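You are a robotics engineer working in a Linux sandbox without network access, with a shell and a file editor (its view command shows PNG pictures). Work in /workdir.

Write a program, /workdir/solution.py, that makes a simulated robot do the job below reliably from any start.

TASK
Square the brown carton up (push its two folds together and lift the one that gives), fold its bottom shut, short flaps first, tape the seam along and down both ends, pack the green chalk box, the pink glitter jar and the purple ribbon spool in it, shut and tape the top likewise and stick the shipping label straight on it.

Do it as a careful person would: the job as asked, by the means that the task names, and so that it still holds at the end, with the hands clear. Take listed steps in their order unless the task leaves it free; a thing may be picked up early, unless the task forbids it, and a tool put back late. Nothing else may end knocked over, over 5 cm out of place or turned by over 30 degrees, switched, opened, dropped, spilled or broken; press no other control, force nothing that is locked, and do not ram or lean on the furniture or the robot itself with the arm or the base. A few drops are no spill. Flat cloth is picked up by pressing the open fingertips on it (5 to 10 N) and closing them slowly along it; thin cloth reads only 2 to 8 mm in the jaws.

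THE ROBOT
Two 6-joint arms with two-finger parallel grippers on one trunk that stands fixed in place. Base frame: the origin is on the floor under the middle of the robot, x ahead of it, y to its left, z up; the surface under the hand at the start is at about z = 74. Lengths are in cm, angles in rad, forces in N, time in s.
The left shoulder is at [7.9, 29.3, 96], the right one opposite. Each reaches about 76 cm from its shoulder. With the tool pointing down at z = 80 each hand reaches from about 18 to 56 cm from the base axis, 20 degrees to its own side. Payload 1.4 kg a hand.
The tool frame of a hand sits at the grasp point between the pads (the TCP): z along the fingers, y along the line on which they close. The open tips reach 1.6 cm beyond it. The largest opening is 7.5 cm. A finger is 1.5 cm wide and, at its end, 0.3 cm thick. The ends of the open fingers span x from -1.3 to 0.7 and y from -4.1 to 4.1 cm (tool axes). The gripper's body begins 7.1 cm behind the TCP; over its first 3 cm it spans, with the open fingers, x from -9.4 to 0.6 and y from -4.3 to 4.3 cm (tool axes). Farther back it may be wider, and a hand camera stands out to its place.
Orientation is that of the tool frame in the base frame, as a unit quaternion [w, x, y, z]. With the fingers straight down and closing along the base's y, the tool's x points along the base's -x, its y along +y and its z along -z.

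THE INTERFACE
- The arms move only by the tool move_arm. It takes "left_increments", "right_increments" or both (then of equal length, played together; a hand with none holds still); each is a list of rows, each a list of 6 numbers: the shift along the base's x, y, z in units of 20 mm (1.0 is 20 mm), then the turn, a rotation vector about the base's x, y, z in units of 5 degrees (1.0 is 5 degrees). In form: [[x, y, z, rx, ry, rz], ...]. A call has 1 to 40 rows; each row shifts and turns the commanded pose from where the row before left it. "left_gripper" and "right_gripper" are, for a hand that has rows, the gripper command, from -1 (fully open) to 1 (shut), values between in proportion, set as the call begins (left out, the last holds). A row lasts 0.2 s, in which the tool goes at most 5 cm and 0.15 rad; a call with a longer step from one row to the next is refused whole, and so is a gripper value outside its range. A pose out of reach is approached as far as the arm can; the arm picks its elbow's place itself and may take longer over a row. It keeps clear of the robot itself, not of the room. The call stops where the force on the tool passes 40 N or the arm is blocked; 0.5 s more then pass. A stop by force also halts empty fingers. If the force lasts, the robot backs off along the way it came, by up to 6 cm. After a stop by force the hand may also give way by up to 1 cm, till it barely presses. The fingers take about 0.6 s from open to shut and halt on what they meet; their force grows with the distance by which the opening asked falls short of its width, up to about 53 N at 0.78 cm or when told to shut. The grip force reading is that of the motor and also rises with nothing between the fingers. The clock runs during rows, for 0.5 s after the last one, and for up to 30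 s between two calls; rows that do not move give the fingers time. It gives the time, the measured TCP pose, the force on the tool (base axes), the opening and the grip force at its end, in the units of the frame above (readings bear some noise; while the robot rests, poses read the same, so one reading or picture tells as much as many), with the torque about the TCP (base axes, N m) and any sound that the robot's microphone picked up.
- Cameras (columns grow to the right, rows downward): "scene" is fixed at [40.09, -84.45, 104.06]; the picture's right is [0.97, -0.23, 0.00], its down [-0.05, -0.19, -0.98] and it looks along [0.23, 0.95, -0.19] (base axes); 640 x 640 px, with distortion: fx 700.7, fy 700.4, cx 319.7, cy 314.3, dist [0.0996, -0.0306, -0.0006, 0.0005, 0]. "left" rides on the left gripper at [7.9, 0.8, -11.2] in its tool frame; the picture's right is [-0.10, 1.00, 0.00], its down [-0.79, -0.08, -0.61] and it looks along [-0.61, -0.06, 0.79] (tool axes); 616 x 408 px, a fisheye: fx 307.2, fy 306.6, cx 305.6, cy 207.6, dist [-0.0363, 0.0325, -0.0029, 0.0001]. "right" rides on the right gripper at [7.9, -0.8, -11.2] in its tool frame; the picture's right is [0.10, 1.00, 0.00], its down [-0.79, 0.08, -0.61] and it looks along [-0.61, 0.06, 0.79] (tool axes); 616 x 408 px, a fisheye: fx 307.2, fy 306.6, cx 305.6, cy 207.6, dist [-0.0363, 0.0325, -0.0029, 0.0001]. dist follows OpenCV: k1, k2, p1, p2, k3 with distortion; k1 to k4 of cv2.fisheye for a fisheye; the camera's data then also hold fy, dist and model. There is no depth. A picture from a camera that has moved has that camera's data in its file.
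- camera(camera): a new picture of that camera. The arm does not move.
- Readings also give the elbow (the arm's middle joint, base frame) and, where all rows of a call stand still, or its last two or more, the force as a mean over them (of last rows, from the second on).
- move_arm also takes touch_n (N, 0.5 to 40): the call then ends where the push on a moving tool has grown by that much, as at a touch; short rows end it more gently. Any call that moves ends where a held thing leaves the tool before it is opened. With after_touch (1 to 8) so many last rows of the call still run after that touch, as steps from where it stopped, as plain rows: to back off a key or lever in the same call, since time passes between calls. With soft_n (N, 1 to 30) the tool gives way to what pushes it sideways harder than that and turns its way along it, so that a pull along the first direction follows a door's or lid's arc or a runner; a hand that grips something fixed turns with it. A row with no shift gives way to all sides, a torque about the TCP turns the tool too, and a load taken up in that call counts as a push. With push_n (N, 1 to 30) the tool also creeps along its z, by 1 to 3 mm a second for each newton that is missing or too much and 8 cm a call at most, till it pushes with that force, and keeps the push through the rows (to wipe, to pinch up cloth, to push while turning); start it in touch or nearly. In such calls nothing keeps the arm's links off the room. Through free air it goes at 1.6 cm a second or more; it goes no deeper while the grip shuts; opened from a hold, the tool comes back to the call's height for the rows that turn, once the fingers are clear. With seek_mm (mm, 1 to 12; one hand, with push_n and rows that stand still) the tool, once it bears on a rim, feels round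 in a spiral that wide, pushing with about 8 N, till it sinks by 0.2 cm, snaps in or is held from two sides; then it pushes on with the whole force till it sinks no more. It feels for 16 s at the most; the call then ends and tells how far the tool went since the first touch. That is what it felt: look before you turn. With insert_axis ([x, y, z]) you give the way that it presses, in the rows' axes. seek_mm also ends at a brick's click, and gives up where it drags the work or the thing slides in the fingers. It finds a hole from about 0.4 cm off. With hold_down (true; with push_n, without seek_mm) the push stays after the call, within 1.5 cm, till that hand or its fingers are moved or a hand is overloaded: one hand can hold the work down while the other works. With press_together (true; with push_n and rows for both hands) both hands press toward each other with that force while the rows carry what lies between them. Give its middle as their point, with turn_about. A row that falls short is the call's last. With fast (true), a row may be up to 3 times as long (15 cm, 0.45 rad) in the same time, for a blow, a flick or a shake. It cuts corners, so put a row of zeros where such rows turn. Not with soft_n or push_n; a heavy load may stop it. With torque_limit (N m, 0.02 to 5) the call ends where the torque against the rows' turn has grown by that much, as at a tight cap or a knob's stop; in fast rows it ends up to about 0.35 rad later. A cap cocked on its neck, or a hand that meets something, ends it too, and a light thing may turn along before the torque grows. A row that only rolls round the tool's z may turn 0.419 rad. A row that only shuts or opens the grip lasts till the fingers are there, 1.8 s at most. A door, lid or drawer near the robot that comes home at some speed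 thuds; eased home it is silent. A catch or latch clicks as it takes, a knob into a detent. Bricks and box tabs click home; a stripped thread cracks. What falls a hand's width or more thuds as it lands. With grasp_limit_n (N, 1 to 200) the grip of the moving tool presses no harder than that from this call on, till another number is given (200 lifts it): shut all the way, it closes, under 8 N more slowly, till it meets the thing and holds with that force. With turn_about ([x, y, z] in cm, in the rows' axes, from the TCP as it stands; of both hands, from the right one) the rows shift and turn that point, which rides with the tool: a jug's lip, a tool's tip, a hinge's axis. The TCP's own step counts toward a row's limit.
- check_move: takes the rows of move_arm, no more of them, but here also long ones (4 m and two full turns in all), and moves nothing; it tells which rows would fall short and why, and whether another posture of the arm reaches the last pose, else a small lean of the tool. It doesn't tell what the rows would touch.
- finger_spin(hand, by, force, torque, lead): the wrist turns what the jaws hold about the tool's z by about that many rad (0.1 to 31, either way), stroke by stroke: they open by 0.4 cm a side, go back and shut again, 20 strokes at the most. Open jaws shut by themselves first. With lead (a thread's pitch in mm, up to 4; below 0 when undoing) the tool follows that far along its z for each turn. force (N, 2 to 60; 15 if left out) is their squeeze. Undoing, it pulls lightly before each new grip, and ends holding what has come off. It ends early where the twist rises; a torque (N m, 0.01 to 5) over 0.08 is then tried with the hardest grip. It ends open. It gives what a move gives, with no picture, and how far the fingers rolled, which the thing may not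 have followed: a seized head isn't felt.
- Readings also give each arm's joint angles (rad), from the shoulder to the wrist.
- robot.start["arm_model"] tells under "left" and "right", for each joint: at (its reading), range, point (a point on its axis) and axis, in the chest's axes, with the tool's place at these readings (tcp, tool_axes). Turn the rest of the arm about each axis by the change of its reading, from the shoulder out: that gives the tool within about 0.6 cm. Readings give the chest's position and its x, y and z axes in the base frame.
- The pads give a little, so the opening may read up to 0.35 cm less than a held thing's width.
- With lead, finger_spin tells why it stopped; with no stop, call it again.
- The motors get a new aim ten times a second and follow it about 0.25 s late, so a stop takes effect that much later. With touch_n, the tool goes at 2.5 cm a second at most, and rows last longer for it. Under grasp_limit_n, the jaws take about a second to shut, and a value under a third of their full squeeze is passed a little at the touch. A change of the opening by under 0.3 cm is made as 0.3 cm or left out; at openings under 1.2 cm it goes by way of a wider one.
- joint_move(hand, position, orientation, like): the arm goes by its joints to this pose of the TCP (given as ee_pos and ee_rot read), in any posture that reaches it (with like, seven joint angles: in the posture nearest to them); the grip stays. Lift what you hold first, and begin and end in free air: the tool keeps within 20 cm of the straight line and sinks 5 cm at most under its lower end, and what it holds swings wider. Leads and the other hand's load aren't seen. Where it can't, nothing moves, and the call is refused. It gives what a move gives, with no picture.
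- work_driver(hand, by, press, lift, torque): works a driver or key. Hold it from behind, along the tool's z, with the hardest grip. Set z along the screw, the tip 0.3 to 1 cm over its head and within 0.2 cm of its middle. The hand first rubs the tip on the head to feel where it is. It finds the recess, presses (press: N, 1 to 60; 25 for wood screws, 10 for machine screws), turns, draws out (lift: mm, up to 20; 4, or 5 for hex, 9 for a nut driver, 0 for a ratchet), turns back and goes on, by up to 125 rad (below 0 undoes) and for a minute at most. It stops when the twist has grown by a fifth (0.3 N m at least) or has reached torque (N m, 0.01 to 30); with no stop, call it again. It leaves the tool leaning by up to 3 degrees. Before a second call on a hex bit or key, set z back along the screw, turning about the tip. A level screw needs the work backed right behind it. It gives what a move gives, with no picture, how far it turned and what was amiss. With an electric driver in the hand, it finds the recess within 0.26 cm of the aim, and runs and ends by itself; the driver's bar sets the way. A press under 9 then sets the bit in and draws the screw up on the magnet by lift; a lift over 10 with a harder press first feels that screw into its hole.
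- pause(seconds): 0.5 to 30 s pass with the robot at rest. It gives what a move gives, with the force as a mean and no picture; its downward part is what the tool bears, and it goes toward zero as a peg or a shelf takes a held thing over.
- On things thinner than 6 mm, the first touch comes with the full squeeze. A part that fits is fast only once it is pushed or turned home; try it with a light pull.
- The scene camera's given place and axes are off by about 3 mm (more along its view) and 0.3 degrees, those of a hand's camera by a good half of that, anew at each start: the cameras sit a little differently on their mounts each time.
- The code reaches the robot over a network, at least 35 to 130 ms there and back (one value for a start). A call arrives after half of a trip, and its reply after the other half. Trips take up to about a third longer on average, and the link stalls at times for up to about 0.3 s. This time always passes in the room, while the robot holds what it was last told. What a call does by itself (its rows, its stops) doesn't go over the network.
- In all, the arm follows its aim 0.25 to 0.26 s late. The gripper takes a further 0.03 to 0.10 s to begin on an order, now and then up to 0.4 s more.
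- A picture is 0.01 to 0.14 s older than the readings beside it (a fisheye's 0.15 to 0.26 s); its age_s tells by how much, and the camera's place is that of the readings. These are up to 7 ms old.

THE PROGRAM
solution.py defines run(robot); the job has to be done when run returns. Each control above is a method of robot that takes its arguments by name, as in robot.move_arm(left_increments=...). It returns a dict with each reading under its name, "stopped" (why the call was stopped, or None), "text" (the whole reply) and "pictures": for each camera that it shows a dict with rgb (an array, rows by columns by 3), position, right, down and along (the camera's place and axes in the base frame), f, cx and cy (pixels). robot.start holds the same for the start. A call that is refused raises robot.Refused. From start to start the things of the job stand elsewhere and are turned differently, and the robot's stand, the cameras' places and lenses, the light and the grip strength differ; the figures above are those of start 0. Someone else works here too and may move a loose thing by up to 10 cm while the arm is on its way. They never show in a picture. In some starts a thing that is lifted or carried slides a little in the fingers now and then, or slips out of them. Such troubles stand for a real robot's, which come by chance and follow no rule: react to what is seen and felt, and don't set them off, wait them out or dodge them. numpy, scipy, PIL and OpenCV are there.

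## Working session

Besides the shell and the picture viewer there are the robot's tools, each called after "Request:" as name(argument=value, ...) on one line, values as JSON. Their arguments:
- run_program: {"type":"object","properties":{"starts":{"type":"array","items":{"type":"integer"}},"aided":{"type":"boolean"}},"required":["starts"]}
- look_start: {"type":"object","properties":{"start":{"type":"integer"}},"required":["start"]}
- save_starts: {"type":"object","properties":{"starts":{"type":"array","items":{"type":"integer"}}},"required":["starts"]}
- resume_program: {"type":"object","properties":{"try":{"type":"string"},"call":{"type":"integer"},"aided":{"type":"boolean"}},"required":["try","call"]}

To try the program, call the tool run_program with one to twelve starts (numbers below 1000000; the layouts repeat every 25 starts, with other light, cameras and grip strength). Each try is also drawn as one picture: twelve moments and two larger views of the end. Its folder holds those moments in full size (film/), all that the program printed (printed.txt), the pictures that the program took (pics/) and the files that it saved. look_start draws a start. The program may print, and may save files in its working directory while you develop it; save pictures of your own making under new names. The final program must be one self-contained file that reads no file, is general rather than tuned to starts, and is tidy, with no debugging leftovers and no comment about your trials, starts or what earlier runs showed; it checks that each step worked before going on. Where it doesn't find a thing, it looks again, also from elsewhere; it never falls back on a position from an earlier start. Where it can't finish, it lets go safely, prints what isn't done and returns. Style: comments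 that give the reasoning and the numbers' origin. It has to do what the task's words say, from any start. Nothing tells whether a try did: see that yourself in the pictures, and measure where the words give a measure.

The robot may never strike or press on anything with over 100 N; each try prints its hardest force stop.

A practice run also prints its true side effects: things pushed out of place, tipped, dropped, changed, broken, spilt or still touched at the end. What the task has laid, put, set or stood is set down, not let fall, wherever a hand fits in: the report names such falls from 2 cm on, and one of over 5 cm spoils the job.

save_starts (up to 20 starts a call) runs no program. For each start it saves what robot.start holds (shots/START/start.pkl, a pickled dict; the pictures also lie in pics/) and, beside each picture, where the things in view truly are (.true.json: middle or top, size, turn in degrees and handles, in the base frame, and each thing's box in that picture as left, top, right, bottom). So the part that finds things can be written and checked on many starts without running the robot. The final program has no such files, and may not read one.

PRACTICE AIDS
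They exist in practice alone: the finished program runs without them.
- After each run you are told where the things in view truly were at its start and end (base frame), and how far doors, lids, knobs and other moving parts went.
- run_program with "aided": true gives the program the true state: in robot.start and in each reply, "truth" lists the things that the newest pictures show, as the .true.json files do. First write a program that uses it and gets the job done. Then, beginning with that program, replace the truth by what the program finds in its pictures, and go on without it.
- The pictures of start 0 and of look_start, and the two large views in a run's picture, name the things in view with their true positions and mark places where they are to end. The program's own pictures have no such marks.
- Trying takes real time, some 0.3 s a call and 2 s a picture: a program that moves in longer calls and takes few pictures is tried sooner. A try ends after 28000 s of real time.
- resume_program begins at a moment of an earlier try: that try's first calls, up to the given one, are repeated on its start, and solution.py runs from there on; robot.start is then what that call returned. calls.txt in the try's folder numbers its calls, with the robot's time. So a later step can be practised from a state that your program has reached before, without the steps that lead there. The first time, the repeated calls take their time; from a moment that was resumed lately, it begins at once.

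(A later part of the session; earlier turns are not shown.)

```bash
cd /workdir; cat src/40_box.py src/50_flaps.py src/70_pack.py
```

```text
# ---------------------------------------------------------------- moving the carton

def pinch(pitch, splay, flip):
    """Tool pose, about the lying carton's middle, that pinches the upper long flap halfway along,
    the fingers pitch degrees off the flap's plane and splay degrees off the crease."""
    lean = vec(0, -cosd(pitch), -sind(pitch))
    return Pose(vec(0, CREASE, 7.15) - 3.5 * lean, axes(X * cosd(splay) + lean * sind(splay), y=flip * np.cross(lean, X)))


def standing_way(rig, lying, place):
    """How a hand takes the lying carton by a bottom flap and stands it on its top flaps at place:
    the side and the tool's poses, or None. No wrist can turn all of the quarter turn, so the flap
    bends a little at the start, and at the end the carton tips over its edge by itself."""
    stood = place @ Pose(R=rot(X, 90)) + OPEN_HALF * Z
    corners = np.array([(0, y, z) for y in (-OPEN_HALF, OPEN_HALF) for z in (-HALF[1], HALF[1])])

    def tilted(angle):
        return stood.turned(rot(place.R[:, 0], angle - 90), place(HALF[1] * Y))

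    def fits(side, pose):
        return rig.margin(side, pose) > 0.06 and from_trunk(arm_balls(side, inverse(side, pose)[0], hand_balls(6))[:-8]) > 1.0

    options = []
    for side, *grasp in (("left", 130, 1), ("left", 135, 1), ("left", 120, 1), ("right", 55, -1), ("right", 85, -1), ("right", 105, -1)):
        low = next((p for p in range(20, 50, 3) if all(fits(side, lying @ pinch(p, *grasp) + (back * lying.R[:, 1] - 1.8 * Z)) for back in (0, 7))), 0)
        high = next((p for p in range(90, 60, -2) if fits(side, tilted(p) @ pinch(0, *grasp) + 4 * Z)
                     and fits(side, stood @ pinch(p - 90, *grasp) + 4 * Z)), 0)
        if low and high:
            options.append((2 * high - low, low, high, side, grasp))
    for _, low, high, side, grasp in sorted(options, reverse=True):
        first, level, lift = lying @ pinch(low, *grasp), (0.6 - 3.5 * sind(low)) * Z, []
        for t in np.linspace(0, 1, 21)[1:]:
            pose = lying.toward(tilted(high), t)
            pose += (TABLE + 4.0 * min(1, 2 * t) - pose(corners)[:, 2].min()) * Z
            lift.append(pose @ pinch(low * max(0, 1 - 1.5 * t) ** 1.5, *grasp))
        if all(rig.margin(side, pose) > 0.02 for pose in lift):
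            note("  stand", low, high, side, grasp)  # DEV
            return side, [first + (7 * lying.R[:, 1] + level), first + level, first + Z, *lift,
                          tilted(high) @ pinch(0, *grasp), stood @ pinch(high - 90, *grasp)]
    return None


def stand_up(rig, carton, place):
    way = standing_way(rig, carton.middle(), place)
    if not way:
        raise Trouble("no hand can stand the carton up")
    side, (before, around, shut, *lift, on_edge, stood) = way
    park(rig, OTHER[side])
    travel(rig, side, before, gap=6.0)
    confirm(rig, carton)
    rig.go(side, around, speed=1.2)
    rig.go(side, shut, speed=0.6, gap=0, rest=1)
    st(rig, 'shut', side)  # DEV
    rig.play({side: lift})
    carton.place, carton.lying = place, False
    rig.go(side, on_edge, stood, speed=0.7)
    rig.grip(side, 4)
    rig.shift(side, -2 * stood.R[:, 2], speed=1)
    rise(rig, side, 5, speed=1.2)


def flap_grips(height):
    """Pinches, in the standing carton's frame, of the near long flap whose crease is at that height."""
    return [Pose((x, 7.15, height + FLAP - 2.3), aslant(bearing, lean)) for lean in (0, 10, -10, 20, -20) for x in (0, -4, 4) for bearing in (0, 180)]


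def carry_carton(rig, carton, goal):
    """Pinches the near long flap of the open carton and takes the carton toward goal, as far as the
    wrist can turn, with its far edge just trailing on the table."""
    park(rig, "left")
    for part in (1, 0.6, 0.35):
        way = [carton.place.toward(goal, t) for t in np.linspace(0, part, 16)]
        score, grip = max(((min(0.8, ease(rig, "right", [pose @ grip for pose in way[::5]], 5, ["carton"])), grip)
                           for grip in flap_grips(carton.lid().p[2] - TABLE)), key=lambda option: option[0])
        if score > 0.3:
            break
    travel(rig, "right", eased(rig, "right", way[0] @ grip + 6 * Z), gap=5.0)
    confirm(rig, carton)
    rig.go("right", way[0] @ grip, speed=1.2)
    rig.grip("right", 0)
    carton.place = way[-1]
    rig.play({"right": [pose @ grip + 0.8 * Z for pose in way] + [way[-1] @ grip]})
    rig.grip("right", 4.0)
    rise(rig, "right", 6)


def pivot_grip(side, out=0.0):
    """Tool pose, about a point of an end wall, that touches it with one corner of one fingertip."""
    splay, pitch, roll, tip = {"left": (40, 90, 225, (-1.3, 2.3, 1.6)), "right": (72, 30, 30, (0.7, -2.3, 1.6))}[side]
    inward = -SIDES[side] * X
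    fingers = inward * cosd(splay) - (Y * cosd(pitch) + Z * sind(pitch)) * sind(splay)
    return tip_at(-(HALF[0] + out) * inward, axes(fingers, x=inward) @ rot(Z, roll), vec(*tip))


def turning_way(carton, goal):
    """Where the line between the two pivots is as the carton is taken, lifted and set down at goal.
    The pivots lie 4 cm to the robot's side of its middle, so that its weight turns it."""
    hold, foot = (vec(4.0, 0.3), -HALF[[2, 1]]) if carton.lying else (vec(4.5, -0.5), -vec(HALF[1], OPEN_HALF))
    first = carton.middle() @ Pose((0, *hold))
    high = TABLE + np.hypot(*(hold - foot)) + 1.2
    last = goal @ Pose((0, -hold[1], hold[0] - foot[0] - 0.3))
    return first, first + (high - first.p[2]) * Z, last + (high - last.p[2]) * Z, last


def quarter_turn(rig, carton, goal):
    """Lifts the carton between two fingertips set on its end walls: it swings a quarter turn,
    top away from the robot, and is set down so. Two fingers a side would bind and slip."""
    first, high, over, last = turning_way(carton, goal)

    def carry(pose, speed, squeeze=8.0, rest=0):
        ends = {side: pose @ pivot_grip(side, -0.3) for side in SIDES}
        count = int(np.linalg.norm(ends["left"].p - rig.aim("left").p) / speed) + 3
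        rig.play({side: [rig.aim(side).toward(ends[side], (k + 1) / count) for k in range(count)] for side in SIDES},
                 pushes={side: -g * squeeze * pose.R[:, 0] for side, g in SIDES.items()}, rest=rest)
        showbox(rig, 'z %.1f' % pose.p[2])  # DEV

    for side in SIDES:
        travel(rig, side, first @ pivot_grip(side, 3), gap=4.0)
    confirm(rig, carton)
    carry(first, 0.5, 0)
    carry(first, 0.5)
    carry(high, 0.4, rest=4)
    if not carton.lying:
        carton.flaps, carton.sealed = np.zeros(4), True
    carton.place, carton.lying = goal, not carton.lying
    carry(over, 0.8)
    carry(last, 0.4)
    carry(last, 0.5, 0)
    rig.play({side: rig.line(side, last @ pivot_grip(side, 3), speed=0.7) for side in SIDES})


# ---------------------------------------------------------------- flaps
# Tool poses are in the carton's lid frame.

def short_flap_tool(side, angle):
    """The tool on a short flap at that angle, 5.4 cm from its crease, and the way it pushes.
    The pads touch, as they grip; the fingers' flanks would slide."""
    inward = -SIDES[side] * X
    along, normal = inward * sind(angle) + Z * cosd(angle), inward * cosd(angle) - Z * sind(angle)
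    point = -10.17 * inward - 0.4 * Z + 5.4 * along - 0.2 * normal
    if side == "left":
        return tip_at(point, aslant(0, np.interp(angle, (0, 45, 105, 150), (85, 50, 45, 25)))), normal
    return tip_at(point, aslant(95, np.interp(angle, (90, 150), (25, 22))), vec(0.2, -1.75, 1.6)), normal


def fold_short(rig, carton):
    """Both hands fold both short flaps at once, so that their pushes on the light carton cancel.
    Bent to 150 degrees and held, they spring back to about level."""
    lid = carton.lid()

    def at(side, angle, out=0.0, up=0.0):
        return lid @ (short_flap_tool(side, angle)[0] + vec(SIDES[side] * out, 0, up))

    for side, gap in (("left", 3.0), ("right", 3.5)):
        travel(rig, side, at(side, 0, 1.2, 4), gap=gap)
    confirm(rig, carton)
    rig.play({side: rig.line(side, at(side, 0, 1.2), at(side, 0), speed=0.8) for side in SIDES})
    now, forces = 0, dict.fromkeys(SIDES, 3.0)
    for goal in (9, 25, 45, 70, 105, 150):
        normals = {side: lid.R @ short_flap_tool(side, goal)[1] for side in SIDES}
        for _ in range(3):
            angles = np.linspace(now, goal, max(3, int((goal - now) / 5)) + 1)[1:]
            rig.play({side: [at(side, angle) for angle in angles] for side in SIDES},
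                     pushes={side: forces[side] * normals[side] for side in SIDES})
            # A hand that lags pushes harder: the arm yields 1 cm to 1.2 N across the fingers.
            now, behind = goal, {side: -rig.lag(side) @ normals[side] for side in SIDES}
            for side in SIDES:
                forces[side] = np.clip(forces[side] + np.clip(1.2 * behind[side], -1.5, 2), 1, 10)
            showbox(rig, f'{goal} behind {f1(behind.values())} F {f1(forces.values())}')  # DEV
            if max(behind.values()) < 1.2:
                break
    carton.flaps[:2] = 90
    rig.robot.pause(seconds=8)
    rig.play({side: [at(side, angle) for angle in np.linspace(142, 85, 8)] for side in SIDES}, pushes=dict.fromkeys(SIDES, NO_PUSH))
    rig.play({side: rig.line(side, rig.aim(side) + (3 * Z - 5 * rig.aim(side).R[:, 2])) for side in SIDES})


def long_flap_tool(g, angle, back=0.0):
    """The left hand pinching the left upper corner of a long flap (g = 1: the near one)."""
    along = -g * Y * sind(angle) + Z * cosd(angle)
    fingers = -X * cosd(17) - along * sind(17)
    return Pose(vec(9.0, 7.15 * g, 0) + 5.4 * along - back * fingers, axes(fingers, x=-along))


def crease_long(rig, carton, g):
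    """Rolls a long flap in; it springs back to 40 degrees. A pinch turns it by torque alone,
    where a push from the side would slide the light carton away."""
    k = 2 if g > 0 else 3
    lid, first = carton.lid() @ Pose((7.3 * g * sind(carton.shear), 0, 0)), np.clip(carton.flaps[k], -10, 20)

    def through(*angles):
        return {"left": [lid @ long_flap_tool(g, angle) for angle in np.linspace(*angles)]}

    park(rig, "right")
    travel(rig, "left", lid @ long_flap_tool(g, first, 5), gap=5.0)
    confirm(rig, carton)
    rig.go("left", lid @ long_flap_tool(g, first), speed=1.0)
    rig.grip("left", 0)
    st(rig, 'shut', 'left')  # DEV
    rig.play(through(first, first, 2), pushes={"left": -5 * Z})
    rig.play(through(first, 76, 20), rest=12)
    showbox(rig)  # DEV
    carton.flaps[k] = 40
    rig.play(through(72, 46, 7), pushes={"left": NO_PUSH})
    rig.grip("left", 3.0)
    rig.go("left", lid @ long_flap_tool(g, 46, 5), speed=1.2)


EDGE = vec(0.5, 0, 1.6)  # the fingertips' straight edge, which touches when the hand leans its way

HOLD = 11.5  # N; the creases yield to about 10, and at 14 the robot takes the arm for blocked


def holding_tool(z):
    return tip_at(vec(4, 0, z), aslant(0, 40), EDGE)


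def hold_shut(rig, carton):
    """Presses both creased long flaps down with the left hand's fingers, one on each."""
    lid = carton.lid()
    travel(rig, "left", lid @ holding_tool(7.5), gap=7.5)
    confirm(rig, carton)
    rig.go("left", lid @ holding_tool(3.5), speed=0.7)
    rig.go("left", lid @ holding_tool(2), speed=0.4, gap=4.0, push=-4 * Z)
    # The fingers now stay as they are: closing, they would drag one flap over the other.
    rig.go("left", lid @ holding_tool(0.2), speed=0.3, push=-HOLD * Z, rest=2)
    st(rig, 'down', 'left'); showbox(rig)  # DEV
    if (rig.where("left")(EDGE) - lid.p)[2] > 1.6:
        raise Trouble("the long flaps do not go down")


# ---------------------------------------------------------------- the things to pack
# Frame of each: origin under its middle, x along its length.

PACKING_LEANS, MOVING_LEANS = (-20, -10), (-20, -30, -10, 5, 20, 35, 48)


def packed(x, y, z, bearing, sideways, endways):
    return Pose((x, y, z), exp(np.radians([sideways, endways, 0])) @ rot(Z, bearing) @ DOWN)


# Where the tool lets each go, in the carton's frame. The hand with its camera is longer than the
# carton, so it leans away from the camera, which then clears the flaps.
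PACKED = {"chalk box": packed(-6, 0, 5.0, 0, 0, 22), "glitter jar": packed(3.3, -1.5, 6.2, 178, -14, -15),
          "ribbon spool": packed(6.5, 0, 5.5, 180, 0, -24)}


def item_grip(name, bearing, lean):
    """Tool pose, in a thing's frame, whose fingertips reach 1.5 cm down its sides. The chalk box
    is taken near one end, so that the rest of it lies under the palm."""
    along = 2.0 * cosd(bearing) * (name == "chalk box")
    return Pose((along, 0, ITEMS[name][2] - 1.5), aslant(bearing, lean)) @ Pose((0.3, 0, -1.6 + abs(lean) / 90))


def grip_ease(rig, side, name, tool):
    if rig.margin(side, tool) < 0.02:
        return -1.0
    return min(1.5, ease(rig, side, [tool, eased(rig, side, tool + 6 * Z)], ignore=(name, "table", "other arm")))


def handiest(rig, side, name, pose, leans):
    """The ease of the best grip on a thing at pose, and that grip; of equals, the earlier lean."""
    best = (-9, None)
    for lean in leans:
        grips = [item_grip(name, bearing, lean) for bearing in range(0, 360, 180 if name == "chalk box" else 15)]
        option = max(((grip_ease(rig, side, name, pose @ grip), grip) for grip in grips), key=lambda option: option[0])
        if option[0] > best[0] + 0.1:
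            best = option
        if best[0] > 1.0:
            break
    return best


def holding(rig, side, name):
    return -0.7 < rig.gap(side) - ITEMS[name][1] < 0.4


def take_item(rig, side, name, leans):
    def choose(pose):
        score, grip = handiest(rig, side, name, pose, leans)
        if score < 0:
            raise Trouble(f"the {name} is out of reach")
        return grip

    park(rig, OTHER[side])
    item, grip = close_in(rig, side, name, choose, 7.5)
    rig.go(side, item @ grip + 2.5 * Z)
    rig.settle(side)
    rig.go(side, item @ grip, speed=0.6)
    rig.grip(side, 0, grasp_limit_n=20)  # thirty times their weight, and short of denting them
    st(rig, name, side); showitem(rig, name, side)  # DEV
    if not holding(rig, side, name):
        raise Trouble(f"missed the {name}")
    del rig.room[name]
    arm = rig.arms[side]
    arm.holds = name, grip
    arm.held = placed(grip.inv(), np.array([(x * (ITEMS[name][0] - 4.6), 0, 1.5, 3.0) for x in (-0.5, 0.5)]))
    rise(rig, side, 6)
    return grip


def let_go(rig, side, height):
    arm = rig.arms[side]
    name = arm.holds[0]
    if not holding(rig, side, name):
        raise Trouble(f"lost the {name}")
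    rig.grip(side, ITEMS[name][1] + 0.9, grasp_limit_n=200)
    arm.holds, arm.held = None, np.zeros((0, 4))
    rise(rig, side, height, speed=1.2)


def set_down(rig, side, place):
    name, grip = rig.arms[side].holds
    travel(rig, side, eased(rig, side, place @ grip + 5 * Z))
    rig.go(side, place @ grip + 2 * Z)
    rig.settle(side)
    rig.go(side, place @ grip + -0.2 * Z, speed=0.5)
    let_go(rig, side, 6)
    put(rig, name, place)


def packing_way(rig, name, place):
    return [eased(rig, "left", place @ PACKED[name] + h * Z) for h in (18, 14, 11, 8, 5, 2, 0)]


def pack_item(rig, name, carton):
    take_item(rig, "left", name, PACKING_LEANS)
    way = packing_way(rig, name, carton.place)
    travel(rig, "left", way[0])
    confirm(rig, carton)
    rig.go("left", way[1])
    rig.settle("left")
    rig.go("left", *way[2:], speed=0.8)
    st(rig, 'in', 'left'); showbox(rig); showitem(rig, name)  # DEV
    let_go(rig, "left", 16)
    showitem(rig, name)  # DEV
    del rig.things[name]
```

```bash
cd /workdir; cat src/60_tape.py src/75_label.py src/80_plan.py
```

```text
# ---------------------------------------------------------------- the tape gun
# Frame: origin on the table under the pressure roller as the gun lies on its side plate,
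# x from the handle to the head, y toward the blade and the roll.

ROLLER, MIDPLANE = 1.2, 2.9  # the roller's radius; the height of the gun's middle plane
GUN_WEIGHT, GUN_MIDDLE = 3.5, vec(-12, 5, MIDPLANE)
GUN_BALLS = np.array([(0, 0, z, 1.4) for z in (-1.6, 0, 1.6)] + [(-3, 1.5, z, 1.8) for z in (-1.2, 1.2)]
                     + [(-10.5 + 2.8 * cosd(t), 6.2 + 2.8 * sind(t), 0, 2.9) for t in range(0, 360, 45)]
                     + [(x, 3.35, 0, 1.9) for x in np.arange(-28.5, -14, 2.5)]) + (0, 0, MIDPLANE, 0)


def on_handle(x, camera_to_head):
    return Pose((x, 3.35, MIDPLANE - 0.4), axes(vec(sind(10), 0, -cosd(10)), y=-Y if camera_to_head else Y))


# Only the second grip lets the wrist lead the gun along the seam, and only the first reaches it at home.
CARRY_GRIP, WORK_GRIP = on_handle(-23, False), on_handle(-19, True)


def burden(rig, grip):
    """Tells the right arm that it bears the gun in this grip, or (None) nothing."""
    arm = rig.arms["right"]
    arm.weight, arm.held, arm.push_at = 0.0, np.zeros((0, 4)), TIP
    arm.holds = grip and ("gun", grip)
    if grip:
        arm.weight, arm.weight_at = GUN_WEIGHT, grip.inv()(GUN_MIDDLE)
        arm.held, arm.push_at = placed(grip.inv(), GUN_BALLS), grip.inv()(MIDPLANE * Z)


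def take_gun(rig, grip):
    find(rig, "gun", "right")
    gun, _ = close_in(rig, "right", "gun", lambda gun: grip, 6.0, hover=7)
    rig.go("right", gun @ grip + 3 * Z)
    rig.settle("right")
    rig.go("right", gun @ grip, speed=0.7)
    rig.grip("right", 0, grasp_limit_n=200)
    st(rig, 'gun', 'right')  # DEV
    if abs(rig.gap("right") - 2.2) > 0.4:
        raise Trouble("missed the gun's handle")
    burden(rig, grip)
    del rig.room["gun"]
    rig.shift("right", 5 * Z, speed=1.0)
    showgun(rig, grip)  # DEV


def lay_gun(rig, place):
    grip = rig.arms["right"].holds[1]
    travel(rig, "right", place @ grip + 4 * Z, speed=2.2)
    rig.settle("right")
    showgun(rig, grip)  # DEV
    rig.go("right", place @ grip, speed=0.6)
    burden(rig, None)
    rig.grip("right", 6.0)
    put(rig, "gun", place)
    rise(rig, "right", 7)


def move_gun(rig, place):
    for _ in range(3):
        if alike(rig.things["gun"], place, 2.5, 8):
            return
        take_gun(rig, CARRY_GRIP)
        lay_gun(rig, place)
        find(rig, "gun", "right")
    raise Trouble("the gun does not come to lie where it should")


def gun_tool(x, z, lean):
    """The tool, in the carton's top frame, with the roller at (x, z) and the handle leaning lean
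    degrees the way it goes."""
    along, toward_blade = vec(-sind(lean), 0, -cosd(lean)), vec(-cosd(lean), 0, sind(lean))
    return Pose((x, 0, z), np.column_stack([along, toward_blade, np.cross(along, toward_blade)])) @ Pose(-MIDPLANE * Z) @ WORK_GRIP


AT_WALL = HALF[0] + ROLLER
TAIL = -4.1  # where the strip ends on each end wall: short of the other seam's strip
BRACE = tip_at(vec(6, -5.6, 0), aslant(-60, 68), EDGE)  # beside the gun's way, on the far flap


def tape_seam(rig, carton):
    """Rolls one strip up the right end, along the seam and down the left end, where the blade cuts
    it. The left hand holds the flaps down, then the carton against the roller's push."""
    top, arm = carton.top(), rig.arms["right"]

    def roll(x, z, lean, ahead, down, rest=0):
        held = vec(0, 0, rig.arms["left"].push[2]) - 0.6 * ahead * top.R[:, 0]
        rig.play({"right": rig.line("right", top @ gun_tool(x, z, lean), speed=0.5, spin=0.05), "left": [rig.aim("left")]},
                 pushes={"right": top.R @ vec(ahead, 0, -down), "left": held}, rest=rest)
        at = top.inv()(rig.where("right")(arm.push_at))
        note(f'#{rig.robot.n}', f1((x, z, lean, ahead, down)), 'at', f1(at), 'box', f1((top.inv() @ true_box(rig)).p[:2]), rig.reply.get('heard', ''), flapstr(rig.robot.truth)[10:24])  # DEV
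        return at

    def lay(x, z, lean, ahead, down, rest=0):
        """The tape sticks only under some 3 N, and then it is heard to rip off the roll."""
        rig.sounds = ""
        for harder in (1, 1.2, 1.4):
            if np.linalg.norm(roll(x, z, lean, harder * ahead, harder * down, rest) - (x, 0, z)) > 2:
                raise Trouble("the roller is off its way")
            if "snap" in rig.sounds:
                raise Trouble("the tape has torn")
            if "rip" in rig.sounds:
                return
            rest = 2
        raise Trouble("the tape does not stick")

    travel(rig, "right", top @ gun_tool(-15, TAIL, -10), speed=2.2)
    hold_shut(rig, carton)
    rig.settle("right", point=arm.push_at)
    showgun(rig, WORK_GRIP)  # DEV
    roll(-AT_WALL, TAIL, -10, 0, 0)
    lay(-AT_WALL, TAIL, -10, 5, 0, rest=2)
    lay(-AT_WALL, -0.9, -10, 5, 0)
    # Over the edge the roller springs forward, 1.2 cm for each newton; it goes on from where it has got to.
    for z in np.arange(-0.5, 2.5, 0.4):
        x = roll(-AT_WALL + max(0, z), z, -10, 2.8, 0)[0]
        if x > -9.0:  # the long flaps begin 0.7 cm short of the wall
            break
    arm.aim, arm.push = top @ gun_tool(x, ROLLER - 0.2, -10), -5 * Z
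    lay(-4, ROLLER - 0.3, -10, 0.3, 5.5)
    carton.flaps[:] = 90
    rig.play({"left": [rig.aim("left")] * 2}, pushes={"left": NO_PUSH})
    rig.go("left", rig.aim("left") + (3 * Z + 2 * top.R[:, 0]), speed=1)
    rig.go("left", top @ BRACE + 3 * Z, top @ BRACE + 1.5 * Z, gap=0)
    rig.go("left", top @ BRACE, speed=0.5)
    rig.play({"left": [top @ BRACE] * 3}, pushes={"left": -10 * Z})
    lay(2, ROLLER - 0.3, 20, 0.3, 5.5)
    lay(9.3, ROLLER - 0.3, 55, 0.3, 5.5)
    for x in np.arange(9.8, 14, 0.5):
        if roll(x, ROLLER - 0.3, 55, 0.3, 4.5)[2] < -0.3:
            break
    roll(AT_WALL, -1.8, 55, -3, 0.5)
    roll(AT_WALL, -1.9, 55, -5, 0)
    lay(AT_WALL, TAIL, 55, -5, 0)
    # Raising the handle by some 20 degrees brings the blade onto the tape.
    roll(AT_WALL, TAIL, 27, -3.5, 0)
    roll(AT_WALL, TAIL, 27, 0, 0)
    roll(AT_WALL + 3, TAIL, 27, 0, 0)
    rig.go("right", top @ gun_tool(AT_WALL + 4, 3, 27), speed=1)
    rig.play({"left": [rig.aim("left")] * 2}, pushes={"left": NO_PUSH})
    rig.shift("left", 5 * Z)
    rig.room["carton"] = carton.block()


# ---------------------------------------------------------------- the label

def label_tool(x, y, z, way):
    """The left hand with the label's near end flat between its pads, pointing along x (way = 1) or against it."""
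    return tip_at(vec(x, y, z), axes(vec(way * cosd(15), 0, -sind(15)), y=Z))


def thumb(x, z):
    return tip_at(vec(x, LABEL_Y, z), aslant(150, 30), EDGE)


LABEL_Y = 3.5  # beside the seam, as on the leaflet
LABEL_GRIP = label_tool(-3.2, 0, 7.5, 1)  # on the end that stands out over the feeder's peeling edge


def take_label(rig):
    park(rig, "right")
    tool = find(rig, "feeder", "left") @ LABEL_GRIP
    travel(rig, "left", tool + -5 * tool.R[:, 2], gap=2.5)
    rig.settle("left")
    rig.go("left", tool, speed=0.8, rest=2)
    rig.grip("left", 0)
    st(rig, 'label', 'left'); showlabel(rig, rig.things["feeder"])  # DEV
    rig.go("left", *[tool + rig.things["feeder"].R @ by for by in (vec(-4, 0, 1.5), vec(-9, 0, 5.5))], speed=0.5)
    arm = rig.arms["left"]
    arm.holds, arm.held = ("label", None), np.array([(0, -1, 4, 3.5), (0, -2.5, 7, 3.5)])


def stick_label(rig, carton):
    """Lays the label's hanging end on the carton, pins it with the right hand, lets go of the other
    end and dabs it down: wiping would drag the carton along."""
    top = carton.top()

    def dab(x, stay=False):
        travel(rig, "right", top @ thumb(x, 3), gap=3.0)
        rig.go("right", top @ thumb(x, 0), speed=0.6)
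        rig.play({"right": [top @ thumb(x, 0)] * 3}, pushes={"right": -6 * Z}, rest=2)
        if not stay:
            lift()

    def lift():
        rig.play({"right": [rig.aim("right")] * 2}, pushes={"right": NO_PUSH})
        rig.shift("right", 3 * Z, speed=0.7)

    y = LABEL_Y - 0.3
    travel(rig, "left", top @ label_tool(2.8, y, 7, -1))
    rig.settle("left")
    dump_views('label.pkl', list(islice(outlooks(rig, "right", top(vec(-1, y, 4)), (26, 33), (20, 40), ["carton"]), 1)) + [rig.look('scene'), rig.look('left')], top=top, tool=rig.where('left'), truth=rig.robot.ever); showlabel(rig, top)  # DEV
    confirm(rig, carton)
    rig.go("left", top @ label_tool(2.8, y, 3.5, -1), top @ label_tool(3.1, y, 1.2, -1), speed=0.45, rest=2)
    showlabel(rig, top)  # DEV
    rig.arms["left"].holds, rig.arms["left"].held = None, np.zeros((0, 4))
    dab(-3.5, stay=True)
    rig.grip("left", 1.5)
    rig.go("left", top @ label_tool(8, y, 2, -1), speed=0.5)
    rig.go("left", top @ label_tool(11, y, 8, -1))
    lift()
    park(rig, "left")
    for x in (0, 3.5):
        dab(x)
    showlabel(rig, top)  # DEV


# ---------------------------------------------------------------- where to work
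# Each stage needs both arms in certain poses round the carton. Its place is chosen so that these
# are in easy reach and clear of the feeder and the leaflet; loose things in the way are moved.

def dots(block):
    """A block as points, for measuring its distance from other blocks."""
    pose, half = block
    points = np.array(list(product(*[np.linspace(-h, h, int(h / 2) + 2) for h in half])))
    return np.column_stack([pose(points), np.zeros(len(points))])


def on_table(rig, points):
    """How far the outermost of the points is inside the table's edges."""
    return (TABLE_HALF - np.abs(rig.things["table"].inv()(points)[:, :2])).min()


def judge(rig, tools, solids):
    """For tools (side, pose, the hand's balls) and solid blocks: how well they fit in, as for ease
    but less a little for each loose thing in the way, and the balls that they take up."""
    margin = 10 * min(rig.margin(side, pose) for side, pose, _ in tools)
    if margin < 0:
        return margin - 9, None
    arms = np.vstack([arm_balls(side, inverse(side, pose)[0], hand)[:-4] for side, pose, hand in tools])
    swept = np.vstack([arms, *map(dots, solids)])
    room = min(from_trunk(arms), *(to_block(swept, *rig.room[name]) for name in ("feeder", "leaflet")))
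    crowd = sum(to_block(swept, *rig.room[name]) < 1.5 for name in ("gun", *ITEMS) if name in rig.room)
    return min(margin, room / 2, 1.2) - 0.08 * crowd, swept


def choose(what, options):
    """options: (score, balls, place). The best place and its balls."""
    score, swept, place = max(options, key=lambda option: option[0], default=(0, None, None))
    if swept is None:
        raise Trouble(f"there is no room to {what}")
    note("  place to", what, numbers_of(place), score)  # DEV
    return place, swept


def work_needs(place):
    hand, tools, carton = hand_balls(4), [], Carton(place)
    with_gun = np.vstack([hand, placed(WORK_GRIP.inv(), GUN_BALLS)])
    for carton.lying, carton.sealed in ((False, False), (True, True)):
        tools += [(side, pose @ pivot_grip(side, out), hand) for side in SIDES for pose in turning_way(carton, place)[::3] for out in (0, 3)]
    for carton.lying, carton.sealed in ((False, False), (False, True)):
        lid = carton.lid()
        tools += [(side, lid @ short_flap_tool(side, angle)[0], hand) for side in SIDES for angle in (0, 150)]
        tools += [("left", lid @ pose, hand) for pose in (*[long_flap_tool(g, a) for g in (1, -1) for a in (0, 76)], BRACE, holding_tool(0))]
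        tools += [("right", lid @ gun_tool(*at), with_gun) for at in ((-15, TAIL, -10), (-AT_WALL, 1, -10), (AT_WALL, TAIL, 55), (15, 3, 27))]
    tools += [("left", lid @ label_tool(x, LABEL_Y, 1, -1), hand) for x in (3, 8)] + [("right", lid @ thumb(3.5, 0), hand)]
    return tools, [(place + 9 * Z, vec(HALF[0], 12, 9))]


def choose_work(rig):
    """The seam points at the left arm, at about 130 degrees: only then do gun and left hand pass each other."""
    options = []
    for x, y, yaw in product(np.arange(43, 54, 1.5), np.arange(-20, -7, 1.5), (127, 131, 135)):
        place = flat(x, y, yaw)
        score, swept = judge(rig, *work_needs(place))
        overhang = max(0, 0.5 - on_table(rig, place(cuboid(-HALF, HALF))))
        options.append((score - 0.3 * overhang - 0.02 * np.hypot(x - 47, y + 13) - 0.01 * abs(yaw - 131), swept, place))
    return choose("fold and tape", options)


def choose_packing(rig, work):
    options, hand = [], hand_balls(6)
    for x, y, yaw in product(range(36, 52, 2), range(-12, 5, 2), range(30, 80, 10)):
        place = flat(x, y, yaw)
        tools = [("left", place @ pose + h * Z, hand) for pose in PACKED.values() for h in (0, 11)]
        way = [work.toward(place, t) for t in (0, 0.33, 0.67, 1)]
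        if min(rig.margin(*tool[:2]) for tool in tools) > 0:
            tools += [("right", max((pose @ grip for grip in flap_grips(HALF[2] + CREASE)[::5]), key=lambda tool: rig.margin("right", tool)), hand)
                      for pose in way[1::2]]
            score, swept = judge(rig, tools, [(pose + 8.7 * Z, vec(*HALF[:2], 8.7)) for pose in way])
            overhang = max(0, 2.5 - on_table(rig, place(cuboid(-HALF, HALF) / 2)))
            options.append((score - 0.3 * overhang - 0.01 * np.hypot(x - 42, y + 4) - 0.003 * abs(yaw - 50), swept, place))
    return choose("pack", options)


def squaring_needs(place):
    tools = [("left", place @ fold_tool("left", FOLD + out, up), hand_balls(0)) for out, up in ((0, 0), (4, 1), (8, 10))]
    tools += [("right", place @ rising_fold(angle), hand_balls(3)) for angle in (-1, 45, 90, 125)]
    return tools, [block_at("flat carton", place), (place @ Pose((12, 0, 11)), vec(14, 12.1, 3.5))]


def choose_squaring(rig, work):
    """The raised fold must be on the robot's right; the less the carton has to be slid, the better."""
    now, options = rig.things["flat carton"], []
    for place in [now] + [flat(*n) for n in product(range(42, 56, 3), range(-31, -6, 3), (numbers_of(now)[2], *range(70, 126, 11)))]:
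        tools, solids = squaring_needs(place)
        if on_table(rig, place(np.array([X, -X]) * (FOLD + 1))) > 2 and place.R[1, 0] > 0.8:
            score, swept = judge(rig, tools, solids + [block_at("flat carton", pose) for pose in sliding_way(now, place)[1:-1]])
            shift, turn = np.linalg.norm(place.p - now.p), np.linalg.norm(log(place.R @ now.R.T))
            options.append((score - 0.01 * shift - 0.1 * turn - 0.1 * (shift > 1) - 0.1 * (turn > 0.01), swept, place))
    # Of these the best from which the carton can be stood up.
    fit_for = []
    for score, swept, place in sorted(options, key=lambda option: -option[0]):
        if swept is None or score < max([option[0] for option in fit_for], default=-9):
            break
        way = standing_way(rig, place @ Pose((6.8, 0, HALF[1])), work)
        if way:
            stand_score, more = judge(rig, [(way[0], pose, hand_balls(6)) for pose in way[1][::4]], [])
            fit_for.append((score + min(0, stand_score - 0.5), swept if more is None else np.vstack([swept, more]), place))
    return choose("square the carton", fit_for)


def gun_places(rig, swept, grips):
    """Options, as for choose, to lay the gun clear of swept where it can be taken in those grips."""
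    for x, y, yaw in product(range(38, 62, 3), range(-70, -42, 3), range(0, 100, 12)):
        place = flat(x, y, yaw) @ Pose(-BLOCKS["gun"][0].p * (1, 1, 0))
        score, more = judge(rig, [("right", place @ grip + h * Z, hand_balls(6)) for grip in grips for h in (0, 5)], [block_at("gun", place)])
        if more is not None:
            support = on_table(rig, place(np.array([(0, 0, 0), (-10.5, 11.7, 0), (-21, 3.4, 0)]))) - 1
            score = min(score, to_block(swept, *block_at("gun", place)) / 2, support)
            yield score - 0.005 * np.linalg.norm(place.p - rig.things["gun"].p), more, place


def clear_item(rig, name, swept, needed):
    """Moves a thing till its place has the best grade to be had, which must be the needed one at least:
    1 if the left hand reaches it, 2 if it is also clear of swept, 3 if it can be packed from there."""
    def grade(pose, least=0):
        clear = to_block(swept, *block_at(name, pose)) > 1.5
        if clear and handiest(rig, "left", name, pose, PACKING_LEANS)[0] > 0.6:
            return 3
        return 1 + clear if least <= 1 + clear and handiest(rig, "left", name, pose, MOVING_LEANS)[0] > 0.3 else 0

    def places(side, grip, least):
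        # The table's near left corner is filled first: there may be little room.
        corner = rig.things["table"]((6 - TABLE_HALF[0], TABLE_HALF[1] - 6, 0))
        others = [block for other, block in rig.room.items() if other != name]
        for x, y in sorted(product(range(24, 62, 2), range(-24, 46, 2)), key=lambda at: np.hypot(at[0] - max(corner[0], 32), at[1] - min(corner[1], 32))):
            spot = vec(x, y, TABLE + 1.5, ITEMS[name][1] / 2)[None]
            if on_table(rig, spot[:, :3]) > 4 and (least < 2 or to_balls(swept, spot) > 2) and min(to_block(spot, *block) for block in others) > 3:
                for pose in (flat(x, y, yaw) for yaw in range(0, 360, 20)):
                    if (grip_ease(rig, side, name, pose @ grip) > 0.6 and grade(pose, least) >= least
                            and min(to_block(dots(block_at(name, pose)), *block) for block in others) > 2):
                        yield pose

    def better(side, grip):
        return next((place for least in range(3, grade(rig.things[name]), -1) for place in places(side, grip, least)), None)

    for _ in range(4):
        side = "left" if grade(rig.things[name]) else "right"
        if not better(side, handiest(rig, side, name, rig.things[name], MOVING_LEANS)[1]):
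            break
        grip = take_item(rig, side, name, MOVING_LEANS)
        place = better(side, grip) or rig.things[name]
        note("  moves", name, side, numbers_of(rig.things[name]), numbers_of(place), grade(place))  # DEV
        set_down(rig, side, place)
    if grade(rig.things[name]) < needed:
        raise Trouble(f"found no place for the {name}")
```

View /workdir/view/a.png

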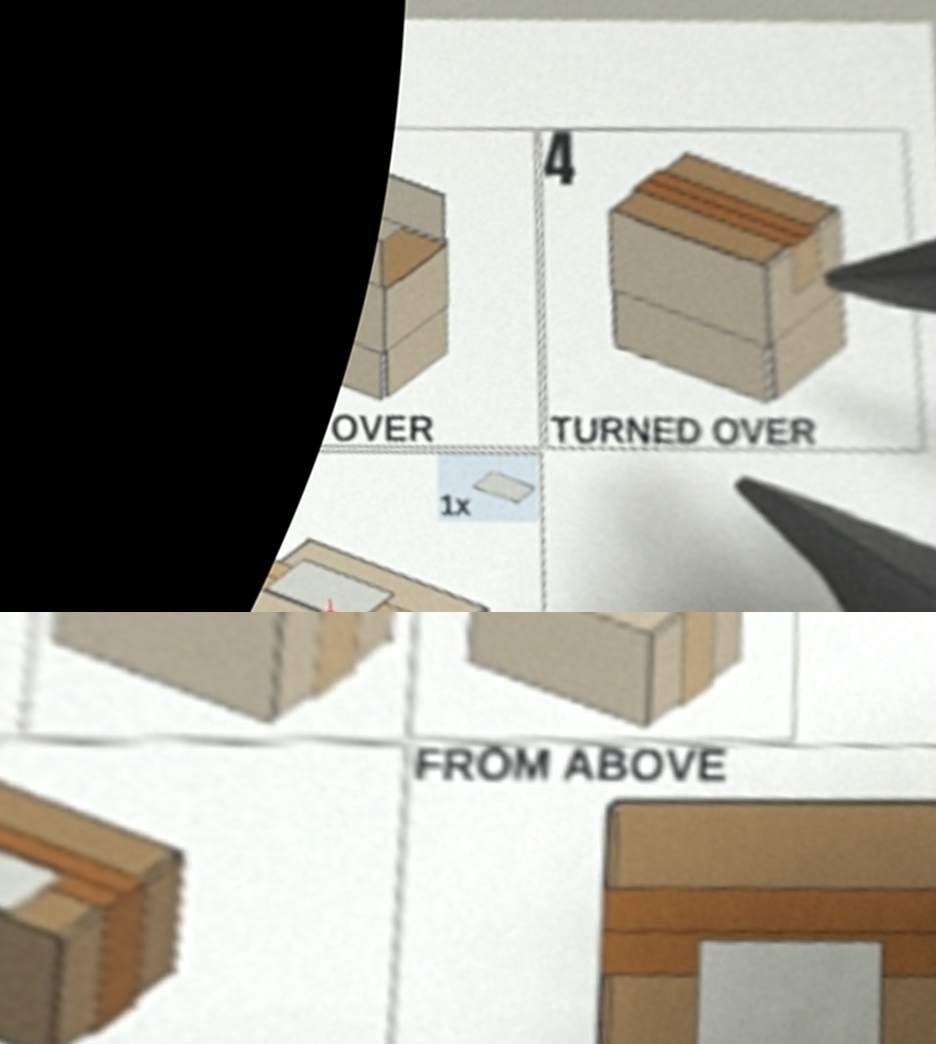

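```bash
cd /workdir; cat src/dev.py | cut -c1-220; cat tools/dry.py tools/dryrun.py | cut -c1-200
```

```text
# ======================= development hooks (not in the final program)
import pickle, base64, time, traceback
np.set_printoptions(precision=1, suppress=True, linewidth=200)
_log = open('log.txt', 'w')
def note(*a): print(*[round(float(x), 2) if isinstance(x, (float, np.floating)) else x for x in a], file=_log, flush=True)
f1 = lambda v: ' '.join('%.1f' % x for x in v)
f0 = lambda v: '(' + ' '.join('%d' % round(x) for x in v) + ')'
class Counted:
    def __init__(s, robot, n=0): s.r = robot; s.n = n; s.start = robot.start; s.Refused = robot.Refused; s.truth = {}; s.ever = {}; s.see(robot.start)
    def see(s, r):
        if r.get('truth'):
            s.truth = {t['name'].replace('brown carton ', ''): t for t in r['truth']}; s.ever.update(s.truth)
    def __getattr__(s, k):
        f = getattr(s.r, k)
        def g(**kw):
            r = f(**kw); s.n += 1; s.see(r); return r
        return g
_send = Rig.send
def _send2(self, told, gaps=None, **o):
    try: _send(self, told, gaps, **o)
    except Halted as e: note('  STOP', self.robot.n, str(e)[:140]); raise
    finally:
        snd = [str(v) for k, v in self.reply.items() if 'sound' in k or 'hear' in k]
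        if snd and set(snd[0].split(', ')) - {'rip', 'snap'}: note('  SOUND', self.robot.n, snd)
Rig.send = _send2
_play = Rig.play
def _play2(self, paths, *a, **o):
    for s, P in paths.items():
        q, m = min((self.arms[s].joints(p) for p in P), key=lambda x: x[1])
        if m < 0.01: note('  !! margin', self.robot.n, s, m, q)
    return _play(self, paths, *a, **o)
Rig.play = _play2
def st(rig, tag='', *sides):
    for s in sides or SIDES:
        w = rig.where(s)
        note(f'#{rig.robot.n} {tag} {s[0]} tip', f1(w(TIP)), 'lag', f1(rig.lag(s)), f0(np.degrees(log(w.R @ rig.aim(s).R.T))), 'F', f0(rig.reply[s + '_wrist_force']), 'g', rig.gap(s))
def flapstr(T):
    g = lambda n: '%d' % round(T[n]['now']) if n in T else '-'
    wall = next((T[n]['now'] if n != 'back wall' else 180 - T[n]['now'] for n in ('left wall', 'right wall', 'back wall') if n in T), None)
    return f'wall {wall} B ' + ','.join(g(f'{n} bottom flap') for n in ('left', 'right', 'front', 'back')) + ' T ' + ','.join(g(f'{n} top flap') for n in ('left', 'right', 'front', 'back'))
def angles_(rig): note('     ', flapstr(rig.robot.truth))
def checkpoint(name, job):
    rig = job.rig; robot, reply = rig.robot, rig.reply; rig.robot = None; rig.reply = {k: v for k, v in reply.items() if k != 'pictures'}
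    pickle.dump((robot.n, _plain((job, OFFSET.copy(), robot.ever))), open(f'ckpt_{name}.pkl', 'wb')); rig.robot, rig.reply = robot, reply
    note('CKPT', name, robot.n, reply['clock'])
def _plain(o):
    if type(o).__module__ not in ('builtins', 'numpy') and hasattr(o, '__dict__'): return ('__obj__', type(o).__name__, _plain(o.__dict__))
    if isinstance(o, dict): return {k: _plain(v) for k, v in o.items()}
    if isinstance(o, (list, tuple)): return type(o)(_plain(v) for v in o)
    return o
def _rich(o):
    if isinstance(o, tuple) and len(o) == 3 and isinstance(o[0], str) and o[0] == '__obj__':
        x = object.__new__(globals()[o[1]]); x.__dict__.update(_rich(o[2])); return x
    if isinstance(o, dict): return {k: _rich(v) for k, v in o.items()}
    if isinstance(o, (list, tuple)): return type(o)(_rich(v) for v in o)
    return o
def restore(robot):
    n, o = pickle.loads(base64.b64decode(CKPT)); job, OFFSET[:], ever = _rich(o)
    job.rig.sounds = ''; job.rig.robot = Counted(robot, n); job.rig.robot.ever = {**ever, **job.rig.robot.ever}
    return job
def true_flat(T):
    if 'back wall' not in T: return None
    t = T['back wall']; u = unit(vec(*t['centre'][:2], 0) - vec(*t['pivot'][:2], 0))
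    return flat(*(vec(*t['pivot']) + 17 * u)[:2], heading(u))
def showflat(rig, tag=''):
    t = true_flat(rig.robot.ever)
    if t: note(f'  #{rig.robot.n} flat', numbers_of(rig.things['flat carton']), 'err', numbers_of((t + OFFSET).inv() @ rig.things['flat carton']), tag)
def dump_views(path, views, **more):
    pickle.dump(([{**{k: _plain(x) for k, x in v.__dict__.items() if k not in ('arm','tints','light','chroma')}, 'side': v.arm and v.arm.side} for v in views], _plain(more)), open(path, 'wb'))
def load_views(path, arms=None):
    L, more = pickle.load(open(path, 'rb')); out = []
    for d in L:
        v = object.__new__(View); v.__dict__.update(_rich(d)); v.arm = v.side and (arms[v.side] if arms else Arm(v.side)); v.tints = {}; g = v.grey; v.balance(g); out.append(v)
    return out, _rich(more)
PIV={'front bottom flap':(0,-7.15,-5.1),'back bottom flap':(0,7.15,-5.1),'front top flap':(0,-7.15,5.1),'back top flap':(0,7.15,5.1),
     'right bottom flap':(-10.17,0,-4.7),'left bottom flap':(10.17,0,-4.7),'right top flap':(-10.17,0,4.7),'left top flap':(10.17,0,4.7)}
OFFSET=vec(0,0,0)
def true_box(rig):
    T=rig.robot.truth; k=[n for n in PIV if n in T]; A=[PIV[n] for n in k]; B=[T[n]['pivot'] for n in k]
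    for n,p in (('brown carton',(0,-7.15,0)),('back wall',(0,7.15,0)),('right wall',(-10.17,0,0)),('left wall',(10.17,0,0))):
        if n in T: A.append(p); B.append(T[n]['centre'])
    A,B=np.array(A,float),np.array(B,float)
    if len(A)<3 or np.linalg.svd(A-A.mean(0))[1][1]<1: return Pose()
    wall = next((T[n]['now'] if n != 'back wall' else 180 - T[n]['now'] for n in ('left wall', 'right wall', 'back wall') if n in T), 90)
    A=np.column_stack([A[:,0]+A[:,1]*cosd(wall)*-1,A[:,1]*sind(wall),A[:,2]])
    R=Rotation.align_vectors(B-B.mean(0),A-A.mean(0))[0].as_matrix()
    return Pose(B.mean(0)-R@A.mean(0)+OFFSET,R)
def showbox(rig,tag=''):
    if not rig.robot.truth: return
    b=true_box(rig); note(f'  #{rig.robot.n} {tag} box',f1(b.p),'yaw %.0f'%heading(b.R[:,0]),'z',f0(b.R[:,2]*10),flapstr(rig.robot.truth))
def compare(rig,carton,quality,views):
    b=true_box(rig); m=carton.middle()
    note(f'  #{rig.robot.n} SEE',f1(numbers_of(carton.place)),'LS'[not carton.lying],'sh %.0f'%carton.shear,f0(carton.flaps),'q %.2f'%quality,
         *(('| err',f1(m.inv()(b.p)),'%.0f'%wrap(heading(b.R[:,0])-heading(m.R[:,0]),180),flapstr(rig.robot.truth)) if rig.robot.truth else ()))
    dump_views(f'see_{rig.robot.n}.pkl',views,carton=carton,truth=rig.robot.truth)
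NAMES={'chalk box':'green chalk box','glitter jar':'pink glitter jar','ribbon spool':'purple ribbon spool'}
def showitem(rig,name,side='left'):
    t=rig.robot.truth.get(NAMES[name])
    if t: note('   ',name,'in box',f1(true_box(rig).inv()(vec(*t['centre'])+OFFSET)+5.2*Z),'tilt',t.get('tilt'),'in hand',f1(rig.where(side).inv()(vec(*t['centre'])+OFFSET)))
def showgun(rig,grip):
    t=rig.robot.truth.get('blue tape gun')
    if t: g=rig.where('right')@grip.inv(); note('    gun centre off',f1(g.inv()(vec(*t['centre'])+OFFSET)-(-14.15,5.05,2.9)),'yaw',t['yaw'],'tilt',t['tilt'])
def showlabel(rig,L):
    t=rig.robot.truth.get('shipping label')
    if t: note(f'  #{rig.robot.n}','label',f1(L.inv()(vec(*t['centre'])+OFFSET)),'yaw',wrap(t['yaw']+90-heading(L.R[:,0]),180),t['tilt'],t['foot_top_z'])
def steps(job, first, last):
    for k in range(first, last):
        note('=====', k, STEPS[k][0]); STEPS[k][1](job)
        if k == 0 and true_flat(job.rig.robot.ever):
            OFFSET[:] = job.rig.things['flat carton'].p - true_flat(job.rig.robot.ever).p; note('offset', OFFSET)
        checkpoint(str(k + 1), job)
def run(robot):
    try: experiment(robot)
    except Exception as e: note('TROUBLE', str(e)[:150], [f'{f.name}:{f.line[:50]}' for f in traceback.extract_tb(e.__traceback__)[3:] if f.name not in ('play','_play2','_send2','send','go')])
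exec(open('/workdir/tools/dev.py').read())
class Fake:
    n=0; truth={}; ever={}
    def pause(s,**k): return {}
def _dry_send(self,told,gaps=None,**o):
    for s in told:
        a=self.arms[s]; a.read=a.joints(a.aim)[0]
        if gaps and gaps.get(s) is not None: self.reply[s+'_finger_gap']=max(gaps[s],GRIPGAP.get(s,0))
    self.robot.n+=1; ROWS[0]+=len(told[s])
GRIPGAP={}; ROWS=[0]
Rig.send=_dry_send
def _dry_play(self,paths,gaps=None,*a,**o):
    out=''
    for s,P in paths.items():
        m=min(self.arms[s].joints(p)[1] for p in P); d=clearances(self,s,(gaps or {}).get(s))
        D=np.min([d(inverse(s,p)[0]) for p in P[::2]+P[-1:]],0); names=['ahead','arm']+list({**FIXED,**self.room})
        bad=[f'{n}={v:.1f}' for n,v in zip(names,D) if v<DRY_MIN[0] and n not in DRY_IGNORE]
        if m<DRY_MIN[1] or bad: out+=f' {s[0]} m={m:.2f} '+' '.join(bad)
    if out:
        import inspect; f=[x for x in inspect.stack()[1:7] if x.function not in('go','shift','grip','travel','_dry_play','rise')][0]
        print(f'  dry#{self.robot.n} {f.function}:{f.lineno}',out)
    return _play(self,paths,gaps,*a,**o)
DRY_MIN=[0.5,0.03]; DRY_IGNORE={'table'}
Rig.play=_dry_play
def _folder(run): return sorted(glob.glob(f'/workdir/runs/{run}*'),key=len)[0]
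def dry_job(ck):
    run,name=ck.split(':'); n,o=pickle.load(open(_folder(run)+f'/ckpt_{name}.pkl','rb')); job,OFFSET[:],ever=_rich(o)
    job.rig.robot=Fake(); job.rig.sounds=''; job.rig.robot.ever=ever; return job
def old_rig(ck):
    run,name=ck.split(':'); n,o=pickle.load(open(_folder(run)+f'/ckpt_{name}.pkl','rb')); rig,S=_rich(o)
    rig.robot=Fake(); rig.things={}; rig.scene_error=Pose()
    for a in rig.arms.values(): a.holds=None
    return rig
def st(*a,**k): pass
note0=note
def note(*a):
    if not (a and (isinstance(a[0],dict) or str(a[0]).startswith("#"))): note0(*a)
true_box=lambda rig: Pose()
showbox=checkpoint=dump_views=showgun=showitem=showlabel=showflat=angles_=compare=st
def surveyed(k,run='066'):
    rig=old_rig(f'{run}_start{k}:raw'); V,M=load_views(f'/workdir/runs/{run}_start{k}/survey.pkl',rig.arms); f=f'/tmp/cal2_{run}_{k}.pkl'
    if os.path.exists(f):
        errs,poses,c,rig.scene_error=_rich(pickle.load(open(f,'rb')))
        for a,e in zip(rig.arms.values(),errs): a.error=e
        for v,p in zip(V,poses): v.pose=p
        put(rig,'flat carton',c)
    else:
        assert calibrated(rig,M['carton'],V); pickle.dump(_plain(([a.error for a in rig.arms.values()],[v.pose for v in V],rig.things['flat carton'],rig.scene_error)),open(f,'wb'))
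    return rig,V,M['truth']
TRUE={**NAMES,'gun':'blue tape gun','feeder':'shipping label'}
def true_pose(T,n):
    if n=='flat carton': return true_flat(T)
    t=T.get(TRUE.get(n))
    if t is None: return None
    p=flat(*t['centre'][:2],t['yaw']+90*(n=='feeder'))
    return p@Pose((14.15,-5.05,0)) if n=='gun' else p
def topdown(rig,swept=None,marks=(),S=5,zmax=90):
    im=np.full((80*S,150*S,3),255,np.uint8); px=lambda p:(int((60-p[1])*S),int((90-p[0])*S))
    if swept is not None:
        for b in sorted(swept,key=lambda b:-(b[2]-b[3])):
            h=b[2]-b[3]-TABLE
            if h<zmax-TABLE: c=int(np.clip(120+h*9,120,245)); cv2.circle(im,px(b),max(1,int(b[3]*S)),(255,c,c),-1)
    for n,(p,h) in {**rig.room,'table':(rig.things['table'],vec(*TABLE_HALF,0))}.items():
        cv2.polylines(im,[cv2.convexHull(np.array([px(q) for q in p(cuboid(-h,h))],np.int32))],True,(0,0,0),1); cv2.putText(im,n[:5],px(p.p),0,0.4,(0,0,160))
    for p,c in marks: cv2.circle(im,px(p),2,c,-1)
    for g in (1,-1): cv2.circle(im,px((6,30*g)),7*S,(0,0,0))
    for x in range(20,90,10): cv2.putText(im,str(x),px((x,60)),0,0.35,(0,120,0))
    for y in range(-80,60,10): cv2.putText(im,str(y),px((11,y)),0,0.35,(0,120,0))
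    return im
exec(open('/workdir/tools/dry.py').read())
import time,traceback
def close_in(rig, side, name, choose, gap, hover=6.0):
    before=rig.things[name]; grip=choose(before)
    travel(rig, side, eased(rig, side, before @ grip + hover * Z), gap=gap, rest=2)
    GRIPGAP[side]=ITEMS[name][1] if name in ITEMS else 2.2 if name=='gun' else 0
    return before,grip
def find(rig,name,side): return rig.things[name]
def measure_flat(rig): return rig.things['flat carton']
def confirm_flat(*a): pass
confirm=confirm_flat
def see_carton(rig,carton,sides=SIDES):
    rig.room['carton']=carton.block()
    for s in sides:
        V=vantages(rig,s,carton.middle().p,(37,45),(35,55),['carton'])
        if not V: print('   no vantage',s); continue
        travel(rig,s,min(V,key=lambda o:np.abs(o[0]-rig.arms[s].read).sum())[2])
    return []
Rig.look=lambda self,name: None
_lag=Rig.lag
DRY_IGNORE|={'gun','flat carton','carton',*ITEMS}
last=int(os.environ.get('LAST',3))
for k in sys.argv[1:]:
    t=time.time(); print('==',k); ROWS[0]=0; GRIPGAP.clear()
    if ':' in k: job=dry_job(k); rig=job.rig; first=int(k.split(':')[1])
    else: rig=_rich(pickle.load(open(f'/tmp/stock_{k}.pkl','rb'))); rig.robot=Fake(); rig.sounds=''; job=Job(rig); job.gun_home=rig.things['gun']; first=1
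    try:
        for i in range(first,last):
            if last>3: print('--',STEPS[i][0],ROWS[0])
            STEPS[i][1](job)
    except Trouble as e: print('TROUBLE',e,[f.name for f in traceback.extract_tb(e.__traceback__)])
    print('time %.0f'%(time.time()-t),'rows',ROWS[0])
```

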